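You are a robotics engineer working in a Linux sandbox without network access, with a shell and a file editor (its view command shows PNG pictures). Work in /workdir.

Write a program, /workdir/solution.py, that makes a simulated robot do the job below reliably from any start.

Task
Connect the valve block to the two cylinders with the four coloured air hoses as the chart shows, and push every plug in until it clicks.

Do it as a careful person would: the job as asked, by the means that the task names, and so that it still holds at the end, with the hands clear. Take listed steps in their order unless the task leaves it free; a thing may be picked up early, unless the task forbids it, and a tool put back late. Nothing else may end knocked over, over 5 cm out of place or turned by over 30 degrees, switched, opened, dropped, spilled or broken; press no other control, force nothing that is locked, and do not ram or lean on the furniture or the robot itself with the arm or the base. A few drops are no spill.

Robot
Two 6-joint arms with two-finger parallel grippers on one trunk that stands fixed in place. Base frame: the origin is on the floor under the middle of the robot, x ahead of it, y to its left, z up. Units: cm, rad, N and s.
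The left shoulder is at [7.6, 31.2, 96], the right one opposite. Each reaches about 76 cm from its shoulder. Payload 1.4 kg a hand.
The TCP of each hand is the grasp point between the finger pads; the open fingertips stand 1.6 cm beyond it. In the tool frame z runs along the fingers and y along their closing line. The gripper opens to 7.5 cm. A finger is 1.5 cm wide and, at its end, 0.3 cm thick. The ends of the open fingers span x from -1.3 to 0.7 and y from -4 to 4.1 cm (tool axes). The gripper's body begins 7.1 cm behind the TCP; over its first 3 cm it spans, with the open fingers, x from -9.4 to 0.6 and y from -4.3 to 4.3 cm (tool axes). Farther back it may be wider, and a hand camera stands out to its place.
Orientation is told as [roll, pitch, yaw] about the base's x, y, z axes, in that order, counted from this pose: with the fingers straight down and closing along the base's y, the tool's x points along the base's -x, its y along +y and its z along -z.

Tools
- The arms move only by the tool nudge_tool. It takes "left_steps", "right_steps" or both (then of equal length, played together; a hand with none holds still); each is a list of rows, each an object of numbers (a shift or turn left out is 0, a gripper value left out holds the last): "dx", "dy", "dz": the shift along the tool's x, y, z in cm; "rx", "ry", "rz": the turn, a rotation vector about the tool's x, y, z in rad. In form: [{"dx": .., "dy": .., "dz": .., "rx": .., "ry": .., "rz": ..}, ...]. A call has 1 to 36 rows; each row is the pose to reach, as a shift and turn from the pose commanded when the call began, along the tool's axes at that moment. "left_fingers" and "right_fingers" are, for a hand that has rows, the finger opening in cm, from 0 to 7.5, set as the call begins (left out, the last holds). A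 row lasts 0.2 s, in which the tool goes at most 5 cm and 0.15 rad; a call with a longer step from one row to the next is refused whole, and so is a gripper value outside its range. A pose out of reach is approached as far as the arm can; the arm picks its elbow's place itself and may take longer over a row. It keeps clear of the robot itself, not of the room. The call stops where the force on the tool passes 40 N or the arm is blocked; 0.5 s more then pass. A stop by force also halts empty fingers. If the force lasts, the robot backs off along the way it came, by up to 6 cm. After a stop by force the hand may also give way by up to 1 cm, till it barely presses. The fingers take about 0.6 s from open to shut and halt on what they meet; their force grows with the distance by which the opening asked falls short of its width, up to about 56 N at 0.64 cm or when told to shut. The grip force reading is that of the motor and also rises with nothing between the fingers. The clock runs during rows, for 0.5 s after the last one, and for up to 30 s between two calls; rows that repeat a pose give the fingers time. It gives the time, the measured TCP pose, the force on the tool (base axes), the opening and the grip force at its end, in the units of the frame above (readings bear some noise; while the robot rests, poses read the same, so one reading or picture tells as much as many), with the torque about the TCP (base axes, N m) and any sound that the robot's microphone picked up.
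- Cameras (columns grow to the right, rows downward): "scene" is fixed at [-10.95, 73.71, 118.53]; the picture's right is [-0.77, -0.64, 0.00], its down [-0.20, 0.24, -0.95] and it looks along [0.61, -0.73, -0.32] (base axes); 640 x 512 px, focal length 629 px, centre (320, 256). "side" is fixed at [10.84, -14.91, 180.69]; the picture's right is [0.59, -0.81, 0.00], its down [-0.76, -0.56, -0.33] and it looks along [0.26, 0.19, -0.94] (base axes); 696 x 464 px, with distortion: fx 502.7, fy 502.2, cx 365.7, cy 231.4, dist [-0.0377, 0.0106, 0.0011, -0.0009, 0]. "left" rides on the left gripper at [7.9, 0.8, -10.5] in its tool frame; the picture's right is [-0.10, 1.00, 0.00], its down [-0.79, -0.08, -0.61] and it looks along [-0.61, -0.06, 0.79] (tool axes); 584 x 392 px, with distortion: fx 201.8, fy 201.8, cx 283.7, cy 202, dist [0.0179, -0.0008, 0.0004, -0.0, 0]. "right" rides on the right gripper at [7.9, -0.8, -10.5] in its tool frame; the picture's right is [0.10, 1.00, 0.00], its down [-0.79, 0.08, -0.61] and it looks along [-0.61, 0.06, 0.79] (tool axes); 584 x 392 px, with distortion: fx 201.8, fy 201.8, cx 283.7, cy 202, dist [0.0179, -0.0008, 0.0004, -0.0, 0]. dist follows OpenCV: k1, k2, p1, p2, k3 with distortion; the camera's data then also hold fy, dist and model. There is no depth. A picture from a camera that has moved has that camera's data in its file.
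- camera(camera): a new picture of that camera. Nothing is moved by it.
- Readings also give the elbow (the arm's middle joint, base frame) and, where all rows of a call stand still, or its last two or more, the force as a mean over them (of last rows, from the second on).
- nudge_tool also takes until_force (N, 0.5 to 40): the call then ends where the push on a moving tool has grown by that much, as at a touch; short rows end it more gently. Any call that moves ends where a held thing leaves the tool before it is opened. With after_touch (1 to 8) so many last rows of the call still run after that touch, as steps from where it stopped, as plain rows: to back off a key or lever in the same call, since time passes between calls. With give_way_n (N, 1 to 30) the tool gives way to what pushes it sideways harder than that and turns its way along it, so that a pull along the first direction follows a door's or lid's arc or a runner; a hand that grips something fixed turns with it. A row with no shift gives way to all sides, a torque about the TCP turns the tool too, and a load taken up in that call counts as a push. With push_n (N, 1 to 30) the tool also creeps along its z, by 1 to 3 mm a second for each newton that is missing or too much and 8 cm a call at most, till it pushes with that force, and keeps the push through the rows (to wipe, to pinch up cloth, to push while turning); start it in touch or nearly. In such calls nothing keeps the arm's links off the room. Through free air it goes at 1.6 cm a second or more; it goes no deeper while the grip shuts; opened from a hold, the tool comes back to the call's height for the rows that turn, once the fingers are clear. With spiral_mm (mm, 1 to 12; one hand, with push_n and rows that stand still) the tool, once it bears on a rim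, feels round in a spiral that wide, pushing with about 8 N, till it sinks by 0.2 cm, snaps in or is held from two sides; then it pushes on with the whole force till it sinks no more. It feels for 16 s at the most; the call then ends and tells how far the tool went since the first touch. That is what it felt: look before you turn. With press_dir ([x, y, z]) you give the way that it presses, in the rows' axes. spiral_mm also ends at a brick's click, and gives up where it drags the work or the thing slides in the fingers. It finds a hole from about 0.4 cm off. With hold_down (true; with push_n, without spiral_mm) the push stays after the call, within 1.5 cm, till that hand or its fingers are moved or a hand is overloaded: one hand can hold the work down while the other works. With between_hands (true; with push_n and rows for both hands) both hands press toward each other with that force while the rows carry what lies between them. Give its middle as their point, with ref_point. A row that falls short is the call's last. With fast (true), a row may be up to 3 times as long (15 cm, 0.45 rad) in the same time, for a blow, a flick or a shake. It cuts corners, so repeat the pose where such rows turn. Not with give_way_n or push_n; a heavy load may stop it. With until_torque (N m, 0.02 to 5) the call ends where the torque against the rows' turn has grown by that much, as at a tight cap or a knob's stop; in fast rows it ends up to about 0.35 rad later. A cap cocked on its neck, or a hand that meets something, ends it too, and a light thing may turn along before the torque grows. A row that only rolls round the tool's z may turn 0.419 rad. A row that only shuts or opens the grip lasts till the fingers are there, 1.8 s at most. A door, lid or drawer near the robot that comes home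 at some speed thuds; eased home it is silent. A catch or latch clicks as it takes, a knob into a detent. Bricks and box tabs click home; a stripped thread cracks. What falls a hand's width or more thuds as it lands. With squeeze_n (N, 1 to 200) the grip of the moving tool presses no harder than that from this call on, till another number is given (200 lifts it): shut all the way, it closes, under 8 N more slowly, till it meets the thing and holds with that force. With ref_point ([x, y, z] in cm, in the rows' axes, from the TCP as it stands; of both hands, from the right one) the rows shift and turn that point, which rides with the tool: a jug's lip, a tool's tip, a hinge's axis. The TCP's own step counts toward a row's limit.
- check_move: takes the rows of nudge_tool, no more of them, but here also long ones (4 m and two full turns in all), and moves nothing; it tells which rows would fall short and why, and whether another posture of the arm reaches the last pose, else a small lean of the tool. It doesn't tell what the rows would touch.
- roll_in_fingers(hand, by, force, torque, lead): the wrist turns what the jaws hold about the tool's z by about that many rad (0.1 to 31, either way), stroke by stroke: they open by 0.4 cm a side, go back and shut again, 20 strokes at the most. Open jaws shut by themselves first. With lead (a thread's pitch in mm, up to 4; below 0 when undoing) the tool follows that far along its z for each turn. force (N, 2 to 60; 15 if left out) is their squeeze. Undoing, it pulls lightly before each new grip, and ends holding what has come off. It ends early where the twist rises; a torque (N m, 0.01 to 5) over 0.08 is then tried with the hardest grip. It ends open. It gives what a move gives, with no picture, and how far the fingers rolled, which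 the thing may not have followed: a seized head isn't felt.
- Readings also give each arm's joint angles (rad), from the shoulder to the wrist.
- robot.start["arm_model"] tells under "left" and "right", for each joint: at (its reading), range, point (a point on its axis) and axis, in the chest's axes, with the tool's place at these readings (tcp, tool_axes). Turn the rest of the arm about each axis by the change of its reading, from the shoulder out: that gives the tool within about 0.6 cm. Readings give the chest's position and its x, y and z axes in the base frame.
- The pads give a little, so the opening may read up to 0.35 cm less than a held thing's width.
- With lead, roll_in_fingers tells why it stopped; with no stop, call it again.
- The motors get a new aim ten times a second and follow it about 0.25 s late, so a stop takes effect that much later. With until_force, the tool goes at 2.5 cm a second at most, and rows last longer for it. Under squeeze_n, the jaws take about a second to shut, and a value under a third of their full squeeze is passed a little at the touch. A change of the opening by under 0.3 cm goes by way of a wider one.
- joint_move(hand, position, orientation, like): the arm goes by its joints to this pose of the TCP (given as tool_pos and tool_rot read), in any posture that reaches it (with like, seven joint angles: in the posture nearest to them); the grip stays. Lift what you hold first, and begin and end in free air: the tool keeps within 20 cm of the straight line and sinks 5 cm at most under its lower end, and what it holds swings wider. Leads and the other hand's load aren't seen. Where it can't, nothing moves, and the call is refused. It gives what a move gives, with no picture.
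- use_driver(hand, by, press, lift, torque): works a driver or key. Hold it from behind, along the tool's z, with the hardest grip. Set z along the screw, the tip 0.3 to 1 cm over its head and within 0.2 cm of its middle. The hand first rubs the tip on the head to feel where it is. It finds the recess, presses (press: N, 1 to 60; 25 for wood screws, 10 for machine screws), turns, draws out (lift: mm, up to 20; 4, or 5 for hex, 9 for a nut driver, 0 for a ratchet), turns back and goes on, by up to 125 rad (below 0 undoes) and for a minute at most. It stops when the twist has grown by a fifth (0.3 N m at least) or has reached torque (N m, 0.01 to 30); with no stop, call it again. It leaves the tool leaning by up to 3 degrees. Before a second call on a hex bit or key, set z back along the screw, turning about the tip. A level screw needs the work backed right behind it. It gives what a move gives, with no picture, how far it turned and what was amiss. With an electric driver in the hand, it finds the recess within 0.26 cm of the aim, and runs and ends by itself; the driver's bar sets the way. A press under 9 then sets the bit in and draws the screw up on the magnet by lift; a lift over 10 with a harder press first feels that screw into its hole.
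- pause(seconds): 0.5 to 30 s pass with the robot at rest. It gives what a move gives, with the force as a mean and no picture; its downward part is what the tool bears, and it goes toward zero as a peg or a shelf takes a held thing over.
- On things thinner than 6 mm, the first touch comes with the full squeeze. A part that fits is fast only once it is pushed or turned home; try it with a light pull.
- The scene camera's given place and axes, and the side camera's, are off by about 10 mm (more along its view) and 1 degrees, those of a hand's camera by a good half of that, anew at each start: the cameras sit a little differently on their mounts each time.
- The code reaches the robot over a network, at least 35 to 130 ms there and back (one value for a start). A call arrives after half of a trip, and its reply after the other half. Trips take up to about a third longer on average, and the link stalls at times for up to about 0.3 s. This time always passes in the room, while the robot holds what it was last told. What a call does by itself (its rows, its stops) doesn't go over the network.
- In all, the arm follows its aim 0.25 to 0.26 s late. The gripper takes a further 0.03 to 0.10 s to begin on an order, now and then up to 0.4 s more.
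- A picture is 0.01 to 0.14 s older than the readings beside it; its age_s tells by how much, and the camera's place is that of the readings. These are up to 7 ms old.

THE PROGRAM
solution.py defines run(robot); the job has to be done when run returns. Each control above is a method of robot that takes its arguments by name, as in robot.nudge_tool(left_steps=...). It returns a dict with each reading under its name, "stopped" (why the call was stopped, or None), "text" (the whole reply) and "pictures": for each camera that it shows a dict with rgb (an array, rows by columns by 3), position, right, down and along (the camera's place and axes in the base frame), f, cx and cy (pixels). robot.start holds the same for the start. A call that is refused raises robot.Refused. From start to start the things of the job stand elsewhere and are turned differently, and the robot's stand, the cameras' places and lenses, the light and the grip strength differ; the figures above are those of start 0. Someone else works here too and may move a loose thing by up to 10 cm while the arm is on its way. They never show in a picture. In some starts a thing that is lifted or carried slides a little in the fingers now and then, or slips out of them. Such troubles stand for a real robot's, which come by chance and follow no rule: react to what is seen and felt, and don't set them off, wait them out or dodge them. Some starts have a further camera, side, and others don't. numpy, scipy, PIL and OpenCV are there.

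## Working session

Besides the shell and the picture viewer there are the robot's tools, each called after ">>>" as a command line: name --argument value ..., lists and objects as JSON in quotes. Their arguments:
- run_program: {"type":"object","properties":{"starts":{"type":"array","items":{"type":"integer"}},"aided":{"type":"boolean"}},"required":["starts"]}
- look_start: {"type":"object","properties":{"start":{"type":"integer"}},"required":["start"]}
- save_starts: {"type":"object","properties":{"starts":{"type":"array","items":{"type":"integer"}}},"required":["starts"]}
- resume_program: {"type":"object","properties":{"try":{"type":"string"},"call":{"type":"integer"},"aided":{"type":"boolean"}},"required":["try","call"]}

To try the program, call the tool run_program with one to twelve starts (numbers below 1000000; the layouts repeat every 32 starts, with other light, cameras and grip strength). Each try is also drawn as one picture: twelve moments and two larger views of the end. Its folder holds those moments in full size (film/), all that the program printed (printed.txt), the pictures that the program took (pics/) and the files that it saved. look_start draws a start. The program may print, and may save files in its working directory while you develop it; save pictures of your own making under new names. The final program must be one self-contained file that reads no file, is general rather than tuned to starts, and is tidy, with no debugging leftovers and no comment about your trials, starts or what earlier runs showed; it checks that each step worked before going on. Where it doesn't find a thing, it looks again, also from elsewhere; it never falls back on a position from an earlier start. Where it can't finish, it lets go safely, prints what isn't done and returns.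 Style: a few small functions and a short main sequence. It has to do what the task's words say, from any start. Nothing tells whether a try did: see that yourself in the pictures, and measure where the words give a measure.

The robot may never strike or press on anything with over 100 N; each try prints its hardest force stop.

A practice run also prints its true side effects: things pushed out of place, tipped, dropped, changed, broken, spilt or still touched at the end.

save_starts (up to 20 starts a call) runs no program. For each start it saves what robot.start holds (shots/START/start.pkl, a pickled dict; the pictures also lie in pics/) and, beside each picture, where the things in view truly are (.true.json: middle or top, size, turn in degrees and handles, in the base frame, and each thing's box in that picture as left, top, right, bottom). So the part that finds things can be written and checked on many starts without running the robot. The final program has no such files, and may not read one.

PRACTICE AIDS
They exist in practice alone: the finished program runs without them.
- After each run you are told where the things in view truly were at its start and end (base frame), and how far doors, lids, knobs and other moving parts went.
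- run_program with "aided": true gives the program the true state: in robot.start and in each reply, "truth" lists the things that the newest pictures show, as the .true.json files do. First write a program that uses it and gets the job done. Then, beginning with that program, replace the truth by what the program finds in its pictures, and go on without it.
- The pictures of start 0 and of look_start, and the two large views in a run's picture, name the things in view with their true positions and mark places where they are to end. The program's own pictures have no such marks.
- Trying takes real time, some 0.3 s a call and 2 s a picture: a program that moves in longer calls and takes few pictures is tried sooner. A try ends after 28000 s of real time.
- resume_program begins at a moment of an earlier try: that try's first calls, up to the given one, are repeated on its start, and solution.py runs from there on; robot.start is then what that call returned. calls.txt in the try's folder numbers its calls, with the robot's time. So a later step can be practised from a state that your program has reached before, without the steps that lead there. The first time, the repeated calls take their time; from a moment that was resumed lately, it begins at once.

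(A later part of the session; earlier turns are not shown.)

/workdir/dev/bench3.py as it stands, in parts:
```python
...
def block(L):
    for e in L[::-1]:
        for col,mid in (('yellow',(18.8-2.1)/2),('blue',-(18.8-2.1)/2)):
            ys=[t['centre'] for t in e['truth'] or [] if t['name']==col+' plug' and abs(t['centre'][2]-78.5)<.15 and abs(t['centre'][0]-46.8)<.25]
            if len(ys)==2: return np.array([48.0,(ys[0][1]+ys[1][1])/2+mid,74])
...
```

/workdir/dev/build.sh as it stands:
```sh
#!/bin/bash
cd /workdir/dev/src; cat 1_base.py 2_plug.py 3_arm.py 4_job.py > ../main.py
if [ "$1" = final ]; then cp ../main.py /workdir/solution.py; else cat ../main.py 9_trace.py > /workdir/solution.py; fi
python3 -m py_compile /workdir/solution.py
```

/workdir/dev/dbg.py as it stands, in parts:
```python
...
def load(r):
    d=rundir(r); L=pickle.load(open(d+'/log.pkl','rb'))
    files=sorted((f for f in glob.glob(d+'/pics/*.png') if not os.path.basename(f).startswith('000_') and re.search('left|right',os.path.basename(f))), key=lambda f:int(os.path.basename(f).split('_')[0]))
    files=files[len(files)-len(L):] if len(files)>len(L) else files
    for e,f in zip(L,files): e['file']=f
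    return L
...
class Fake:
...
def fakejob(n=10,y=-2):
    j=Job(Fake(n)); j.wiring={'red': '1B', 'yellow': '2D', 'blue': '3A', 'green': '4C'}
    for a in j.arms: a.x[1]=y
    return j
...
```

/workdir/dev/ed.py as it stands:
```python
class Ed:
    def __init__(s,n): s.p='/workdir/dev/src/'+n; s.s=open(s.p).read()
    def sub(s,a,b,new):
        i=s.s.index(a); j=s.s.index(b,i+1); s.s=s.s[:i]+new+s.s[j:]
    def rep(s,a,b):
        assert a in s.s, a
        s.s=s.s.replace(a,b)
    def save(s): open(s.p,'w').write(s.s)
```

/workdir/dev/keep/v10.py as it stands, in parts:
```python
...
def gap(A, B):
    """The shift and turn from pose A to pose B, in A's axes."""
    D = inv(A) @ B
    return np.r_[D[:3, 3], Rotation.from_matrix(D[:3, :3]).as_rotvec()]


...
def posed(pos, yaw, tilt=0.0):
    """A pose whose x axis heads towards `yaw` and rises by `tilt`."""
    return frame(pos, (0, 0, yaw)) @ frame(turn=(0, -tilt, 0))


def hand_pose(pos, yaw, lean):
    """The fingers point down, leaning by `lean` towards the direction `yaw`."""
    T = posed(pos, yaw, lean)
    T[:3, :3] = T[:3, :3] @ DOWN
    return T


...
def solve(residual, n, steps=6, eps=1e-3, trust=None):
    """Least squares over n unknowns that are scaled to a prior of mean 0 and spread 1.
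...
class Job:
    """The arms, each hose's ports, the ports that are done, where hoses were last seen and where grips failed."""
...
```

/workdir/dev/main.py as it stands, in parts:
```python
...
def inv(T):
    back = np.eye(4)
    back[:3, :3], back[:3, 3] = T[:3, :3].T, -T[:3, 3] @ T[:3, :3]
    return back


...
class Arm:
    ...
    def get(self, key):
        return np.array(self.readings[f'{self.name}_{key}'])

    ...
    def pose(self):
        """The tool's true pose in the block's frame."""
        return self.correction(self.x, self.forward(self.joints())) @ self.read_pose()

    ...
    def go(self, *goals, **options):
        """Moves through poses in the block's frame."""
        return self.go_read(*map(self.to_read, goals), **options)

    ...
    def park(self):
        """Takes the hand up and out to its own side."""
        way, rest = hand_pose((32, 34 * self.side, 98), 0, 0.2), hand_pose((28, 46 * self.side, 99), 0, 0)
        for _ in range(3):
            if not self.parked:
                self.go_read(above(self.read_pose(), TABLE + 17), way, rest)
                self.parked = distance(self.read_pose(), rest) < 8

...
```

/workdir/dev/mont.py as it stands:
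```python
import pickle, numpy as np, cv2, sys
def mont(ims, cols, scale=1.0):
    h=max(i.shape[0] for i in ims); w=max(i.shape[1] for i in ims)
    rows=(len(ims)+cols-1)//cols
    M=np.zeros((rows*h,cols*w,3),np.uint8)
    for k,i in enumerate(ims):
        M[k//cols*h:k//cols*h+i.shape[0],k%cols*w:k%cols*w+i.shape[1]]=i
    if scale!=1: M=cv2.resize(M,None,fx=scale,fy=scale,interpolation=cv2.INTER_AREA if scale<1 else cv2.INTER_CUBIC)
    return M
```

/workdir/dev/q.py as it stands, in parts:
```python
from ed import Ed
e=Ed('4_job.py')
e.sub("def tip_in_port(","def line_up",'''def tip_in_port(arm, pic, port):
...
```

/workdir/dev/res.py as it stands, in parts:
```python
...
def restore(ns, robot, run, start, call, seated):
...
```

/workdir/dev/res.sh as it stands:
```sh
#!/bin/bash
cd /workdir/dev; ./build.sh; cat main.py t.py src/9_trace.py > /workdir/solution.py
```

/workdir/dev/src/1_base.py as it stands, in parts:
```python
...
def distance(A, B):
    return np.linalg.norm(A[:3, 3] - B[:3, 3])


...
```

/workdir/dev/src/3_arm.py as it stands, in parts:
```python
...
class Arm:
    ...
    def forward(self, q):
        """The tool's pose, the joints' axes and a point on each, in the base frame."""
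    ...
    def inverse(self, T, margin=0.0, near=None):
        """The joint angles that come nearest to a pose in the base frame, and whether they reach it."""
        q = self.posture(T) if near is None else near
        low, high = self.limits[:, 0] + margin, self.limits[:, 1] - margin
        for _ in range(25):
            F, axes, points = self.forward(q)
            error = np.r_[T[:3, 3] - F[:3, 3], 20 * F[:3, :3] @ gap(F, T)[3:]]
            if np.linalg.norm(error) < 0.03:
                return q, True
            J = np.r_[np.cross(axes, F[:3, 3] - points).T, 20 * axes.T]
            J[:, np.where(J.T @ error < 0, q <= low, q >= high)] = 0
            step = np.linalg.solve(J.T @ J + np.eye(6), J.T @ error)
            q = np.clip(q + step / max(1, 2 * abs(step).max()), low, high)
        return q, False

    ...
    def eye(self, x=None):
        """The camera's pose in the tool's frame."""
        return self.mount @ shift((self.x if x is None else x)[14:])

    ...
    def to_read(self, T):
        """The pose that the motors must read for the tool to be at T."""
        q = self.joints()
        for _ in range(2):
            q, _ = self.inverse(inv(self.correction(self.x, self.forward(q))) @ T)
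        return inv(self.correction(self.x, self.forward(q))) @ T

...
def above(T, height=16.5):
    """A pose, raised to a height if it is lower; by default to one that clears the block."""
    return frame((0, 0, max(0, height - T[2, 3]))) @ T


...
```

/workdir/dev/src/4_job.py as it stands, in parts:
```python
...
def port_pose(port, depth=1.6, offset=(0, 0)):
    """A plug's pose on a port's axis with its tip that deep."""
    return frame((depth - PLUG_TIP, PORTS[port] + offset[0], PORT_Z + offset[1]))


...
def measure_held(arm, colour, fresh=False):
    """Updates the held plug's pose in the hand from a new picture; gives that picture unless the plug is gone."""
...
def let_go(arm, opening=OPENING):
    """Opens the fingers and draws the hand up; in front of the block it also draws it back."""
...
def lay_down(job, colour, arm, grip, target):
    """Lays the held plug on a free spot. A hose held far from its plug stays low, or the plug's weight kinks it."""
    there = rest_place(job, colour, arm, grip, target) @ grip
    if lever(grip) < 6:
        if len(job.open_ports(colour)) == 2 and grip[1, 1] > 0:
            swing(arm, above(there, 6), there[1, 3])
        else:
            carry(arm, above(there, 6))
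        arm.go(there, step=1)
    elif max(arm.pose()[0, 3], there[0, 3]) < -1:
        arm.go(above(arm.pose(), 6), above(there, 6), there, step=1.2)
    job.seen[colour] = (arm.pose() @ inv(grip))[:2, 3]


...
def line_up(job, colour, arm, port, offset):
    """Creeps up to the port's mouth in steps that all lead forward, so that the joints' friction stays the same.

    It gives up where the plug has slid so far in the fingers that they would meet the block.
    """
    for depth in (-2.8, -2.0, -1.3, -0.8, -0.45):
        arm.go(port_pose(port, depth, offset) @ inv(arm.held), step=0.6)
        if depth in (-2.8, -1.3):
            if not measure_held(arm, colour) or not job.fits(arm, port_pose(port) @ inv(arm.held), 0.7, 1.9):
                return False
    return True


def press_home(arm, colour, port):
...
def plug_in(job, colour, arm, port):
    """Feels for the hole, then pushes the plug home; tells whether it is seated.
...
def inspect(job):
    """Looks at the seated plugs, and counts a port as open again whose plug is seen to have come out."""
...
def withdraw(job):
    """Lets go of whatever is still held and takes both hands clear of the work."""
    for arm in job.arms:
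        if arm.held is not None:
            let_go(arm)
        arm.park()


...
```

View /workdir/dev/out/a.png

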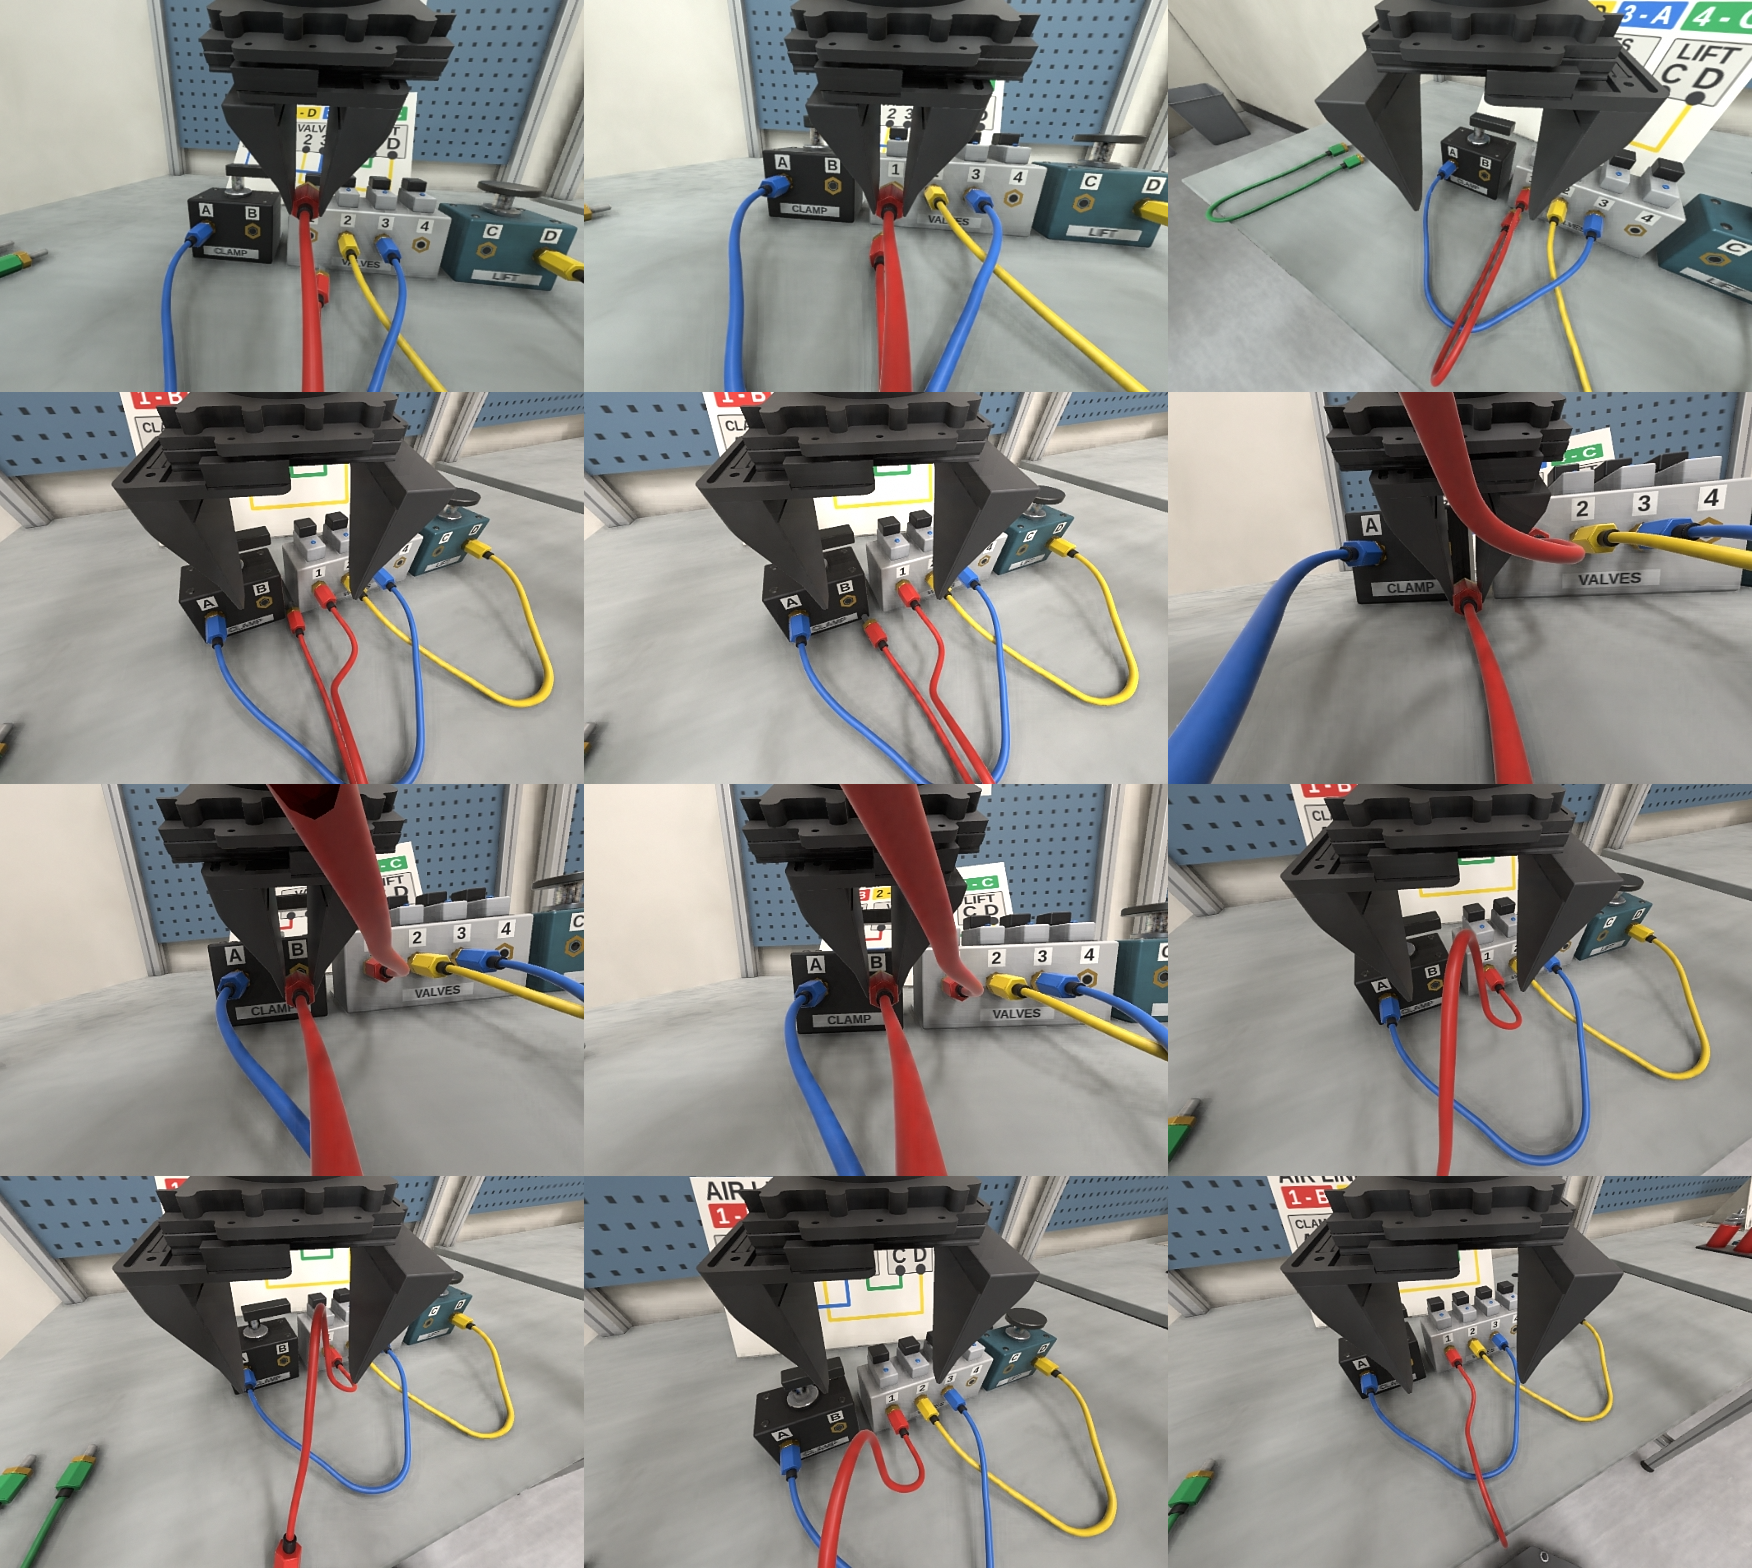

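```bash
cd /workdir/dev; cat > t0.py <<'E'
from ed import Ed
e=Ed('3_arm.py')
e.rep('''            J[:, np.where(J.T @ error < 0, q <= low, q >= high)] = 0
            step = np.linalg.solve(J.T @ J + np.eye(6), J.T @ error)
''','''            for _ in range(3):  # a joint that would pass its limit is left out
                step = np.linalg.solve(J.T @ J + np.eye(6), J.T @ error)
                J[:, np.where(step < 0, q <= low, q >= high)] = 0
''')
e.save()
E
python3 t0.py; ./build.sh; cat > t0.py <<'E'
from dbg import *
import importlib.util, time
sp=importlib.util.spec_from_file_location('old','keep/v10.py'); old=importlib.util.module_from_spec(sp); sp.loader.exec_module(old)
rng=np.random.default_rng(0)
j=fakejob(10,-2.42); jo=old.Job(Fake(10))
res=[]
for k in range(1500):
    i=k%2; a,b=j.arms[i],jo.arms[i]
    T=hand_pose((rng.uniform(28,70),a.side*rng.uniform(-20,55),rng.choice([75.5,80,90,91,100,125])),rng.uniform(-1.8,1.8),rng.uniform(-.2,1.0))
    r=[]
    for m in (a,b):
        q,ok=m.inverse(T); F=m.forward(q)[0]; r+=[ok,np.linalg.norm(gap(F,T)*[1,1,1,20,20,20])]
    res.append(r)
res=np.array(res); print('reach new/old',res[:,0].sum(),res[:,2].sum(),'lost',((res[:,0]==0)&(res[:,2]==1)).sum())
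n=res[:,0]==0; d=res[n,1]-res[n,3]; print(n.sum(),'better',(d<-1).sum(),'worse',(d>1).sum(),np.sort(d)[-8:],np.sort(d)[:8])
a=j.arms[0]; a.x[0]=47.61
for lean in (0.3,0.15,0):
    T=posed((11.8,16.6,0.9),np.radians(-72))@hand_pose((-5.1,0,0.5),0,lean)
    for h in (0,6,11,16.5):
        R=a.to_read(above(T,h)); q,ok=a.inverse(R); print(lean,h,ok,gap(R,a.forward(q)[0]),q)
print(a.limits.T)
E
python3 t0.py;  awk '$1>=94 && $1<=135' ../runs/041_start279/trace.txt | grep -v "crowding\|refind\|study\| locate\|tip_in" | cut -c1-170
```

```text
reach new/old 622.0 622.0 lost 0
878 better 434 worse 60 [5.01 5.15 5.42 5.59 5.78 6.5  6.53 7.12] [-20.36 -20.32 -20.27 -19.75 -19.73 -19.36 -18.94 -18.56]
0.3 0 True [ 0.01 -0.01 -0.   -0.   -0.    0.  ] [ 0.2   1.22  0.79  0.97  1.31 -1.04]
0.3 6 True [ 0.01 -0.02  0.   -0.   -0.    0.  ] [ 0.2   1.17  0.7   1.11  1.31 -1.04]
0.3 11 False [ 0.03 -0.06  0.01 -0.   -0.    0.  ] [ 0.2   1.17  0.5   1.31  1.31 -1.04]
0.3 16.5 False [ 0.4  -0.65  0.17 -0.04 -0.02  0.01] [ 0.2   1.06  0.5   1.37  1.31 -1.03]
0.15 0 False [ 0.07 -0.12 -0.   -0.01 -0.    0.  ] [ 0.24  1.36  0.5   1.18  1.44 -1.01]
0.15 6 False [ 0.19 -0.3   0.03 -0.02 -0.01  0.  ] [ 0.24  1.27  0.5   1.26  1.44 -1.01]
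0.15 11 False [ 0.42 -0.66  0.14 -0.04 -0.02  0.01] [ 0.24  1.17  0.5   1.33  1.44 -1.01]
0.15 16.5 False [ 2.46 -3.79 -1.05  0.03  0.    0.04] [ 0.23  1.04  0.5   1.54  1.43 -1.07]
0 0 False [ 0.51 -0.76  0.06 -0.05 -0.03  0.01] [ 0.28  1.37  0.5   1.21  1.57 -0.99]
0 6 False [ 0.62 -0.93  0.17 -0.06 -0.04  0.01] [ 0.28  1.28  0.5   1.28  1.57 -0.99]
0 11 False [ 3.   -4.44 -1.6   0.05  0.02  0.05] [ 0.27  1.15  0.5   1.54  1.56 -1.03]
0 16.5 False [ 2.65 -3.93 -0.25 -0.03 -0.02  0.04] [ 0.28  1.06  0.5   1.54  1.57 -1.02]
[[-2.58 -1.54  0.5  -1.54  0.03 -2.06]
 [ 3.02  2.06  3.05  1.54  3.11  2.06]]
 94   159   let_go left -> None 
 94   159  take  yellow Plan(left <14.0 17.6 0.90 y-48 p0> lean 0.41 turn False at -3.9,0.0 None) -> False 
 97   163    free_plugs  pic27/16 yellow -> [<15.1 21.4 1.16 y16 p-1>] 
 99   165    free_plugs  pic28/0 yellow -> [<12.8 14.0 0.96 y4 p-1> <15.3 21.3 0.95 y17 p-3>] 
 99   165  plan_step  yellow [<12.8 14.0 0.96 y4 p-1> <15.3 21.3 0.95 y17 p-3>] 4 -> Plan(left <11.8 16.6 0.90 y-72 p0> lean 0.30 turn False at -5.1,0.0 None) 
 99   165    ~~ bent ['take'] left 3.4 row 10/11 [58. 19. 90.] end [ 6.91 -6.91 10.21  0.3   0.18 -0.08]
100   172    !! ['take'] stopped in row 20 (left hand): the force on the tool passed its limit at 40 N (the readings are from after the stop); the commanded pose is now t
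102   174   let_go left -> None 
102   174  take  yellow Plan(left <11.8 16.6 0.90 y-72 p0> lean 0.30 turn False at -5.1,0.0 None) -> False 
105   178    free_plugs  pic29/18 yellow -> [<15.6 21.5 0.94 y-170 p3>] 
108   181    free_plugs  pic30/13 yellow -> [<15.2 21.4 1.06 y16 p-3> <14.2 14.1 1.24 y161 p21>] 
108   181  plan_step  yellow [<15.2 21.4 1.06 y16 p-3> <14.2 14.1 1.24 y161 p21>] 5 -> Plan(left <10.3 18.1 0.90 y-90 p0> lean 0.60 turn False at -5.3,0.0 None) 
113   195  take  yellow Plan(left <10.3 18.1 0.90 y-90 p0> lean 0.60 turn False at -5.3,0.0 None) -> True 
114   197  draw_out  Plan(left <10.3 18.1 0.90 y-90 p0> lean 0.60 turn False at -5.3,0.0 None) -> None 
114   197   rest_place  yellow left <-5.3 0.0 0.50 y180 p-34> None -> <-4.0 31.0 1.10 y0 p0> 
118   211   swing left <-9.3 31.0 6.00 y180 p-34> 31.00 -> None 
119   213    !! ['lay_down'] stopped in row 7 (left hand): the force on the tool passed its limit at 40 N (the readings are from after the stop); the commanded pose is no
119   213 MISHAP in lay_down
121   216  let_go left 4.80 -> None 
124   219    free_plugs  pic31/19 yellow -> [<-7.6 35.5 1.10 y109 p2> <-0.3 32.7 0.94 y91 p-0>] 
124   219  plan_step  yellow [<-7.6 35.5 1.10 y109 p2> <-0.3 32.7 0.94 y91 p-0>] 6 -> Plan(left <-7.6 35.5 1.10 y109 p2> lean 0.30 turn False at -0.3,0.0 None) 
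134   234  take  yellow Plan(left <-7.6 35.5 1.10 y109 p2> lean 0.30 turn False at -0.3,0.0 None) -> True 
135   236  draw_out  Plan(left <-7.6 35.5 1.10 y109 p2> lean 0.30 turn False at -0.3,0.0 None) -> None 
135   236   rest_place  yellow left <-0.3 0.0 0.70 y180 p-17> None -> <-4.0 31.0 1.10 y0 p0> 
```

```bash
cd /workdir/dev; cat > t1.py <<'E'
from ed import Ed
e=Ed('3_arm.py')
e.rep('''            for _ in range(3):  # a joint that would pass its limit is left out
                step = np.linalg.solve(J.T @ J + np.eye(6), J.T @ error)
                J[:, np.where(step < 0, q <= low, q >= high)] = 0
''','''            step = J.T @ error
            for _ in range(3):  # a joint that would pass its limit is left out
                J[:, np.where(step < 0, q <= low, q >= high)] = 0
                step = np.linalg.solve(J.T @ J + np.eye(6), J.T @ error)
''')
e.save()
E
python3 t1.py; ./build.sh; python3 t0.py | cut -c1-100; cat res.py; cat > /workdir/solution.py <<'E'
def run(robot):
    print('\n'.join(l for l in robot.start['text'].splitlines() if not l.startswith('right') and not l.startswith('chest')))
    for c in ('scene','left'): robot.camera(camera=c)
E
```

```text
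reach new/old 622.0 622.0 lost 0
878 better 437 worse 0 [0.   0.   0.   0.   0.   0.   0.03 0.06] [-20.36 -20.32 -20.27 -19.75 -19.73
0.3 0 True [ 0.01 -0.01 -0.   -0.   -0.    0.  ] [ 0.2   1.22  0.79  0.97  1.31 -1.04]
0.3 6 True [ 0.01 -0.02  0.   -0.   -0.    0.  ] [ 0.2   1.17  0.7   1.11  1.31 -1.04]
0.3 11 False [ 0.03 -0.06  0.01 -0.   -0.    0.  ] [ 0.2   1.17  0.5   1.31  1.31 -1.04]
0.3 16.5 False [ 0.4  -0.65  0.17 -0.04 -0.02  0.01] [ 0.2   1.06  0.5   1.37  1.31 -1.03]
0.15 0 False [ 0.07 -0.12 -0.   -0.01 -0.    0.  ] [ 0.24  1.36  0.5   1.18  1.44 -1.01]
0.15 6 False [ 0.19 -0.3   0.03 -0.02 -0.01  0.  ] [ 0.24  1.27  0.5   1.26  1.44 -1.01]
0.15 11 False [ 0.42 -0.66  0.14 -0.04 -0.02  0.01] [ 0.24  1.17  0.5   1.33  1.44 -1.01]
0.15 16.5 False [ 0.8  -1.22  0.42 -0.08 -0.04  0.01] [ 0.24  1.07  0.5   1.39  1.45 -1.01]
0 0 False [ 0.51 -0.76  0.06 -0.05 -0.03  0.01] [ 0.28  1.37  0.5   1.21  1.57 -0.99]
0 6 False [ 0.62 -0.93  0.17 -0.06 -0.04  0.01] [ 0.28  1.28  0.5   1.28  1.57 -0.99]
0 11 False [ 0.85 -1.25  0.38 -0.08 -0.05  0.01] [ 0.28  1.18  0.5   1.35  1.57 -0.99]
0 16.5 False [ 1.2  -1.77  0.78 -0.11 -0.07  0.02] [ 0.28  1.08  0.5   1.42  1.58 -1.  ]
[[-2.58 -1.54  0.5  -1.54  0.03 -2.06]
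 [ 3.02  2.06  3.05  1.54  3.11  2.06]]
"""state of an earlier try, for resume_program"""
import pickle
def restore(ns, robot, run, start, call, seated):
    class R:
        def __getattr__(s, n): return getattr(robot, n)
    r = R(); r.start = pickle.load(open(f'/workdir/shots/{start}/start.pkl', 'rb'))
    job = ns['Job'](r); job.wiring = {'red': ['1','B'], 'yellow': ['2','D'], 'blue': ['3','A'], 'green': ['4','C']}; job.seated = list(seated)
    L = [e for e in pickle.load(open('/workdir/runs/%03d_start%d/log.pkl' % (run, start), 'rb')) if e['n'] <= call]
    job.arms[0].readings.update(robot.nudge_tool(left_steps=[{}]))
    for a in job.arms:
        e = [e for e in L if e['arm'] == a.name][-1]
        a.x, a.root, a.aim, a.parked = e['x'], a.root * 0 + 0.05 * ns['np'].diag(ns['np'].minimum(a.SPREAD, 1)), a.read_pose(), True
        if e is L[-1]: a.held, a.parked = e['held'], False
    return job
```

>>> resume_program --try "041_start279" --call 118

```text
start 279: the program ran to its end; ended at 211 s after 2 calls; force stops 1, the hardest at 40 N; side effects: al yellow hose is still touched; picture: runs/042_start279/film.png
truly, at the start (base frame, cm): red air hose middle [55.3, -39.1, 74.8]; red plug middle [67.4, -35.8, 74.9], turned 21.0 degrees; red plug middle [66.9, -41.9, 74.9], turned 17.0 degrees; yellow air hose middle [55.0, 19.4, 74.9]; yellow plug middle [60.9, 16.7, 74.9], turned -168.0 degrees; yellow plug middle [62.1, 10.7, 74.9], turned 9.0 degrees; blue air hose middle [46.4, -36.6, 74.4]; blue plug middle [55.9, -28.8, 74.9], turned 23.0 degrees; blue plug middle [58.4, -34.4, 74.9], turned 26.0 degrees; green air hose middle [37.9, 46.8, 74.4]; green plug middle [49.9, 44.2, 74.9], turned -27.0 degrees; green plug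 middle [47.1, 38.7, 74.9], turned -25.0 degrees
truly, at the end (base frame, cm): red air hose middle [55.3, -39.1, 74.8]; red plug middle [67.4, -35.8, 74.9], turned 21.0 degrees; red plug middle [66.9, -41.9, 74.9], turned 17.0 degrees; yellow air hose middle [39.8, 27.2, 81.2]; yellow plug middle [43.2, 29.4, 76.4], turned -92.0 degrees; yellow plug middle [42.5, 28.0, 75.3], turned -99.0 degrees; blue air hose middle [46.4, -36.6, 74.4]; blue plug middle [55.9, -28.8, 74.9], turned 23.0 degrees; blue plug middle [58.4, -34.4, 74.9], turned 26.0 degrees; green air hose middle [37.9, 46.8, 74.4]; green plug middle [49.9, 44.2, 74.9], turned -27.0 degrees; green plug middle [47.1, 38.7, 74.9], turned -25.0 degrees
time: 211.2
left_tool_pos: [40.68, 28.68, 81.48]
left_tool_rot: [-0.004, -0.674, 0.017]
left_force: [-1.5, -0.3, 4.0]
left_ft_torque: [0.05, -0.04, -0.01]
left_grip_width: 0.56
left_grasp_force: 8.5
left_joint angles: [0.049, 0.175, 0.0, 2.489, -0.194, 1.609, 0.052]
left_elbow: [12.75, 30.01, 121.93]
left joints allow a turn about the tool's z of: [2.094, -2.094]
stops so far: 1, the hardest at 40 N
```

>>> resume_program --try "041_start279" --call 119

```text
start 279: the program ran to its end; ended at 213 s after 2 calls; force stops 1, the hardest at 40 N; side effects: al yellow hose is still touched; picture: runs/043_start279/film.png
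truly, at the start (base frame, cm): red air hose middle [55.3, -39.1, 74.8]; red plug middle [67.4, -35.8, 74.9], turned 21.0 degrees; red plug middle [66.9, -41.9, 74.9], turned 17.0 degrees; yellow air hose middle [55.0, 19.4, 74.9]; yellow plug middle [60.9, 16.7, 74.9], turned -168.0 degrees; yellow plug middle [62.1, 10.7, 74.9], turned 9.0 degrees; blue air hose middle [46.4, -36.6, 74.4]; blue plug middle [55.9, -28.8, 74.9], turned 23.0 degrees; blue plug middle [58.4, -34.4, 74.9], turned 26.0 degrees; green air hose middle [37.9, 46.8, 74.4]; green plug middle [49.9, 44.2, 74.9], turned -27.0 degrees; green plug middle [47.1, 38.7, 74.9], turned -25.0 degrees
truly, at the end (base frame, cm): red air hose middle [55.3, -39.1, 74.8]; red plug middle [67.4, -35.8, 74.9], turned 21.0 degrees; red plug middle [66.9, -41.9, 74.9], turned 17.0 degrees; yellow air hose middle [37.8, 27.7, 74.8]; yellow plug middle [40.9, 35.1, 75.0], turned 96.0 degrees; yellow plug middle [48.6, 32.1, 74.9], turned -4.0 degrees; blue air hose middle [46.4, -36.6, 74.4]; blue plug middle [55.9, -28.8, 74.9], turned 23.0 degrees; blue plug middle [58.4, -34.4, 74.9], turned 26.0 degrees; green air hose middle [37.9, 46.8, 74.4]; green plug middle [49.9, 44.2, 74.9], turned -27.0 degrees; green plug middle [47.1, 38.7, 74.9], turned -25.0 degrees
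time: 213.2
left_tool_pos: [37.56, 28.94, 75.56]
left_tool_rot: [0.016, -0.545, 0.012]
left_force: [-0.5, 0.2, 1.4]
left_ft_torque: [0.03, -0.03, 0.01]
left_grip_width: 0.56
left_grasp_force: 8.6
left_joint angles: [0.051, 0.356, 0.0, 2.543, -0.302, 1.62, 0.054]
left_elbow: [17.35, 29.71, 120.63]
left joints allow a turn about the tool's z of: [2.269, -2.094]
stops so far: 2, the hardest at 40 N
stopped in row 7 (left hand): the force on the tool passed its limit at 40 N (the readings are from after the stop); the commanded pose is now the measured one
```

```bash
cd /workdir; dev/build.sh; cd dev; python3 - <<'E'
import cv2,glob
from mont import mont
f=sorted(glob.glob('/workdir/runs/042_start279/pics/*.png'))[-2:]+sorted(glob.glob('/workdir/runs/043_start279/pics/*.png'))[-2:]
cv2.imwrite('out/a.png',mont([cv2.imread(x) for x in f],2,1))
E
sed -n 112,122p ../runs/041_start279/calls.txt
```

```text
112 193.8 s nudge_tool
113 194.6 s nudge_tool
114 196.6 s nudge_tool
115 203.6 s nudge_tool
116 204.6 s nudge_tool
117 207.6 s nudge_tool
118 211.2 s nudge_tool
119 213.2 s nudge_tool
120 214.7 s nudge_tool
121 216.5 s nudge_tool
122 218.1 s nudge_tool
```

View /workdir/dev/out/a.png

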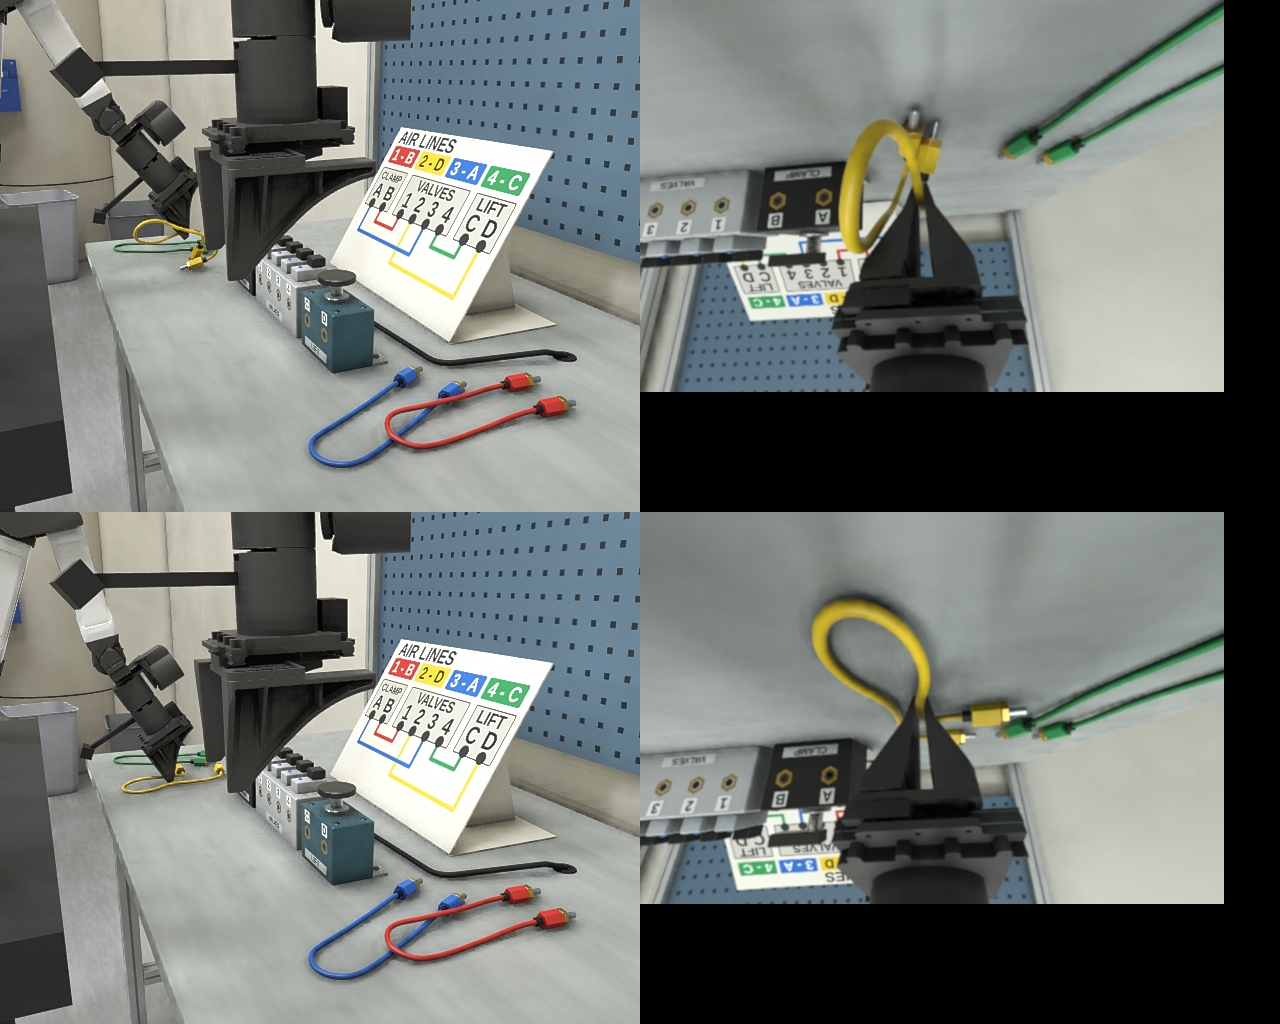

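```bash
cd /workdir/dev; cat > t0.py <<'E'
import glob,re,collections
P=dict(zip('AB1234CD',(18.8,13.2,6.3,2.1,-2.1,-6.3,-13.2,-18.8))); W={'red':'1B','yellow':'2D','blue':'3A','green':'4C'}
S=collections.defaultdict(list)
for f in sorted(glob.glob('../runs/03[5-9]_*/trace.txt')+glob.glob('../runs/041_*/trace.txt')):
    cur=[]
    for l in open(f):
        if ' take ' in l: cur=[]
        m=re.search(r'swing (\w+) <\S+ (\S+) .*> (\S+) ->',l)
        if m: cur.append([float(m[3]),None])
        m=re.search(r'free_plugs .* -> \[<(\S+) (\S+) (\S+)',l)
        if m and cur and cur[-1][1] is None: cur[-1][1]=float(m[2])
        m=re.search(r'bring_to_port +(\w+) (\w+) (\w) -> (\w+)',l)
        if m and cur:
            c,p=m[1],m[3]; side=1 if P[W[c][1]]>P[p] else -1
            S[c].append((f.split('/')[2][9:],m[2][0],[(round(side*(a-P[p]),1),None if b is None else round(side*(b-P[p]),1)) for a,b in cur]))
for c,v in S.items():
    one=[x[2][0][1] for x in v if len(x[2])==1 and x[2][0][1] is not None]
    import numpy as np
    print(c,len(v),'single',len(one),np.percentile(one,[0,10,50,90,100]))
    print('  ',' '.join(f"{a}{b}:{'|'.join(f'{l}>{s}' for l,s in x)}" for a,b,x in v if len(x)>1))
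E
python3 t0.py
```

```text
green 49 single 45 [3.9  5.76 7.4  9.06 9.9 ]
   119l:-2.1>None|-0.1>12.1 215l:-2.1>None|-0.1>4.4 247l:-2.1>3.1|-0.1>4.1 279l:-2.1>3.8|-0.1>None
yellow 49 single 43 [ 9.2   9.98 11.9  12.98 14.9 ]
   119l:3.5>3.2|5.5>3.8 151l:3.5>2.8|5.5>3.7 215l:3.5>2.7|5.5>3.1 247l:3.5>3.2|5.5>3.7 279l:3.5>3.2|5.5>3.7 311l:3.5>3.3|5.5>3.6
blue 48 single 47 [ 8.3  10.98 12.3  13.46 14.7 ]
   142r:3.5>None|5.5>11.6
red 52 single 49 [-13.     6.18   7.9    9.4   10.2 ]
   144r:-2.1>None|-0.1>0.3 208r:-2.1>None|-0.1>None 240r:-2.1>None|-0.1>None
```

>>> save_starts --starts '[240]'

```text
shots/240: start.pkl, pics/000_scene.true.json, pics/000_right.true.json, pics/000_left.true.json, pics/000_side.true.json
```

```bash
cd /workdir/dev; cat > t.py <<'E'
import sys; sys.path.insert(0, '/workdir/dev'); import res
def run(robot):
    job = res.restore(globals(), robot, 41, 240, 302, '2D3A1')
    arm = job.arms[0]; arm.held = [e for e in pickle.load(open('/workdir/runs/041_start240/log.pkl','rb'))][85+1]['held']
    def err(d):
        g = gap(port_pose('B', d, (0, .3)), arm.pose() @ arm.held); print(d, g, arm.get('force'), arm.get('ft_torque'))
    for depth in (-2.8, -2.0, -1.3, -0.8) + (-0.45,) * 8:
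        arm.go(port_pose('B', depth, (0, .3)) @ inv(arm.held), step=0.6); err(depth)
    robot.camera(camera='scene'); measure_held(arm, 'red'); err(depth)
E
./res.sh
```

```text
(no output)
```

>>> resume_program --try "041_start240" --call 302

```text
start 240: the program ran to its end; ended at 519 s after 15 calls; force stops 0; side effects: al red hose a is still touched; al red hose is still touched; picture: runs/045_start240/film.png
truly, at the start (base frame, cm): red air hose middle [48.3, -34.4, 74.8]; red plug middle [59.0, -38.0, 75.2], turned 171.0 degrees; red plug middle [56.3, -42.9, 74.9], turned -133.0 degrees; yellow air hose middle [41.3, 22.2, 74.4]; yellow plug middle [51.9, 28.3, 74.9], turned 15.0 degrees; yellow plug middle [53.5, 22.3, 74.9], turned 18.0 degrees; blue air hose middle [45.7, -35.3, 74.9]; blue plug middle [54.6, -26.8, 74.9], turned -159.0 degrees; blue plug middle [57.3, -31.7, 74.9], turned -149.0 degrees; green air hose middle [32.2, 41.4, 74.4]; green plug middle [44.5, 42.3, 74.9], turned -10.0 degrees; green plug middle [43.3, 36.2, 74.9], turned -10.0 degrees
truly, at the end (base frame, cm): red air hose middle [34.9, 10.1, 80.6]; red plug middle [44.8, 11.3, 78.9], turned -90.0 degrees; red plug middle [46.8, 4.4, 78.5], turned -93.0 degrees; yellow air hose middle [36.3, -10.3, 76.4]; yellow plug middle [46.9, 0.1, 78.5], turned 32.0 degrees; yellow plug middle [46.9, -20.8, 78.5], turned -13.0 degrees; blue air hose middle [36.2, 6.4, 76.9]; blue plug middle [46.9, 16.8, 78.5], turned -85.0 degrees; blue plug middle [46.9, -4.1, 78.5], turned 77.0 degrees; green air hose middle [32.2, 41.4, 74.4]; green plug middle [44.5, 42.3, 74.9], turned -10.0 degrees; green plug middle [43.3, 36.2, 74.9], turned -10.0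 degrees; air line chart middle [78.1, 4.0, 87.3], turned -104.0 degrees
-2.8 [ 0.72 -0.69  0.74 -0.03 -0.04  0.  ] [ 9.5 -4.9 -3.4] [ 0.09 -0.18  0.57]
-2.0 [-0.12 -0.09 -0.12  0.   -0.   -0.01] [ 6.5 -3.  -3.8] [ 0.1  -0.16  0.46]
-1.3 [-0.59  0.38 -0.58  0.02  0.02 -0.  ] [ 3.3 -2.5 -1.9] [ 0.07 -0.07  0.52]
-0.8 [-0.78  0.53 -0.6   0.02  0.03 -0.01] [ 4.3 -2.3 -1.7] [ 0.09 -0.07  0.41]
-0.45 [-0.84  0.4  -0.63  0.02  0.04 -0.01] [ 3.8 -2.9 -0.3] [ 0.05 -0.05  0.28]
-0.45 [-0.65  0.26 -0.49  0.02  0.03 -0.01] [ 3.5 -2.4  0.5] [0.   0.05 0.23]
-0.45 [-0.37  0.3  -0.31  0.01  0.02  0.  ] [ 1.1 -0.2 -1.4] [ 0.02 -0.01  0.16]
-0.45 [-0.24  0.13 -0.22  0.01  0.01 -0.  ] [ 1.8 -1.3 -1.4] [ 0.07 -0.02  0.13]
-0.45 [-0.11  0.13 -0.18  0.    0.01  0.  ] [ 0.  -1.  -0.8] [ 0.05 -0.05  0.13]
-0.45 [-0.11  0.12 -0.14  0.    0.01  0.  ] [ 1.4 -1.5 -1.8] [ 0.05 -0.02  0.14]
-0.45 [-0.03  0.05 -0.09  0.    0.    0.  ] [ 1.4 -0.7 -0.7] [ 0.03 -0.04  0.11]
-0.45 [ 0.04  0.08  0.03 -0.   -0.    0.  ] [ 3.1 -2.9 -2.6] [ 0.02 -0.06  0.16]
-0.45 [ 0.44  0.03 -0.09 -0.   -0.   -0.  ] [ 3.1 -2.9 -2.6] [ 0.02 -0.06  0.16]
real 19 cpu 1
```

```bash
cd /workdir/dev; grep -n "def distance" -A3 src/1_base.py; python3 - <<'E'
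import glob,re,numpy as np
v=[]
for f in sorted(glob.glob('../runs/03[7-9]_*/trace.txt')+glob.glob('../runs/041_*/trace.txt')):
    first=False
    for l in open(f):
        if 'bring_to_port' in l: first=True
        m=re.search(r'push from \[(.*?)\] F 5',l)
        if m and first:
            first=False; v.append(np.array(m[1].split(),float)-(-.45,0,.3))
v=np.array(v); print(len(v),v.mean(0),v.std(0)); print(np.percentile(np.linalg.norm(v,axis=1),[50,90,95,98,99,100]))
E
cat > t1.py <<'E'
from ed import Ed
e=Ed('4_job.py')
e.rep('''    It gives up where the plug has slid so far in the fingers that they would meet the block.
    """
    for depth in (-2.8, -2.0, -1.3, -0.8, -0.45):
        arm.go(port_pose(port, depth, offset) @ inv(arm.held), step=0.6)
''','''    The last step is repeated while the hose's pull keeps the hand off its aim. It gives up where
    the plug has slid so far in the fingers that they would meet the block.
    """
    for depth in (-2.8, -2.0, -1.3, -0.8) + (-0.45,) * 8:
        goal = port_pose(port, depth, offset)
        arm.go(goal @ inv(arm.held), step=0.6)
''')
e.rep('''inv(arm.held), 0.7, 1.9):
                return False
''','''inv(arm.held), 0.7, 1.9):
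                return False
        if depth > -0.5 and distance(arm.pose() @ arm.held, goal) < 0.25:
            break
''')
e.rep('''        arm.go(there, step=1)
    elif''','''        arm.go(there, step=0.5, until_force=18)
    elif''')
e.save()
E
python3 t1.py; cat > t.py <<'E'
import sys; sys.path.insert(0, '/workdir/dev'); import res
def run(robot):
    job = res.restore(globals(), robot, 41, 240, 302, '2D3A1')
    arm = job.arms[0]; arm.held = [e for e in pickle.load(open('/workdir/runs/041_start240/log.pkl','rb'))][85+1]['held']
    if plug_in(job, 'red', arm, 'B'): job.seated.append('B')
    robot.camera(camera='scene')
    let_go(arm); print(arm.get('force')); robot.camera(camera='scene')
    arm.park(); robot.camera(camera='scene'); inspect(job); withdraw(job); print(job.seated)
E
./res.sh
```

```text
92:def distance(A, B):
93-    return np.linalg.norm(A[:3, 3] - B[:3, 3])
94-
95-
386 [-0.0253886   0.00950777 -0.01365285] [0.0891641  0.07781349 0.09087869]
[0.11202656 0.19377715 0.23900752 0.28639814 0.32449325 1.31969693]
```

>>> resume_program --try "041_start240" --call 302

```text
start 240: the program ran to its end; ended at 569 s after 41 calls; force stops 1, the hardest at 47 N; side effects: none; picture: runs/046_start240/film.png
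truly, at the start (base frame, cm): red air hose middle [48.3, -34.4, 74.8]; red plug middle [59.0, -38.0, 75.2], turned 171.0 degrees; red plug middle [56.3, -42.9, 74.9], turned -133.0 degrees; yellow air hose middle [41.3, 22.2, 74.4]; yellow plug middle [51.9, 28.3, 74.9], turned 15.0 degrees; yellow plug middle [53.5, 22.3, 74.9], turned 18.0 degrees; blue air hose middle [45.7, -35.3, 74.9]; blue plug middle [54.6, -26.8, 74.9], turned -159.0 degrees; blue plug middle [57.3, -31.7, 74.9], turned -149.0 degrees; green air hose middle [32.2, 41.4, 74.4]; green plug middle [44.5, 42.3, 74.9], turned -10.0 degrees; green plug middle [43.3, 36.2, 74.9], turned -10.0 degrees
truly, at the end (base frame, cm): red air hose middle [35.5, 8.4, 78.9]; red plug middle [46.8, 11.2, 78.5], turned -90.0 degrees; red plug middle [46.7, 4.3, 78.5], turned -90.0 degrees; yellow air hose middle [36.3, -10.3, 76.4]; yellow plug middle [46.9, 0.1, 78.5], turned 32.0 degrees; yellow plug middle [46.9, -20.8, 78.5], turned -13.0 degrees; blue air hose middle [36.2, 6.3, 76.9]; blue plug middle [46.9, 16.8, 78.5], turned -85.0 degrees; blue plug middle [46.9, -4.1, 78.5], turned 77.0 degrees; green air hose middle [32.2, 41.4, 74.4]; green plug middle [44.5, 42.3, 74.9], turned -10.0 degrees; green plug middle [43.3, 36.2, 74.9], turned -10.0 degrees
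[ 18.5  -5.8 -22.6]
['2', 'D', '3', 'A', '1', 'B']
real 81 cpu 4
```

```bash
cd /workdir/dev; cut -c1-150 ../runs/046_start240/trace.txt | grep -v depth_seen; python3 - <<'E'
import cv2,glob
from mont import mont
f=sorted(glob.glob('/workdir/runs/046_start240/pics/*scene.png'))[-3:]
cv2.imwrite('out/a.png',mont([cv2.imread(x)[100:450,100:560] for x in f],3,1.3))
E
```

```text
  3   508  measure_held left red -> pic0/12 held [ 0.2  -0.05 -0.9 ] pitch -6.0 w 1.64
  6   511  measure_held left red -> pic1/12 held [ 0.28  0.   -0.96] pitch -5.7 w 1.64
 13   522   push from [-0.58  0.16  0.15] F 5 -> False [-3.4  0.8 -0.3]
 14   522  tip_in_port left pic2/8 B -> [ 0.41 -0.06 -0.31] 
 15   526   push from [ 0.59  0.   -0.22] F 0 -> False [ 6.7 -2.8 -2.4]
 16   526  measure_held left red -> pic3/13 held [-0.2  -0.07 -0.74] pitch -5.7 w 1.64
 16   526  tip_in_port left pic3/13 B -> [-2.18 -0.81  1.5 ] 
 18   528  measure_held left red -> pic4/11 held [ 0.15 -0.04 -0.89] pitch -5.6 w 1.64
 21   530  measure_held left red -> pic5/10 held [-0.14 -0.03 -0.79] pitch -5.8 w 1.64
 27   540   push from [-0.59  0.1   0.38] F 5 -> False [-0.5 -0.9 -1.3]
 28   540  tip_in_port left pic6/8 B -> [ 0.25 -0.16 -0.18] 
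 29   546   push from [ 0.44  0.12 -0.08] F 22 -> False [ 1.7 -0.7  0.7]
 30   546  measure_held left red -> pic7/7 held [ 0.12 -0.04 -0.88] pitch -5.8 w 1.64
 30   546  tip_in_port left pic7/7 B -> [ 1.2  -0.15 -0.23] 
 31   553    !! ['plug_in'] None snap
 31   553   push from [ 1.34 -0.02 -0.11] F 24 -> True [ 4.3 -3.2 -0.9]
 31   553 plug_in  red left B -> True 
 34   556 let_go left -> None 
 36   557    !! [] stopped in row 3 (left hand): the force on the tool passed its limit at 47 N (the readings are from after the stop); the commanded 
 40   565 inspect  -> None 
```

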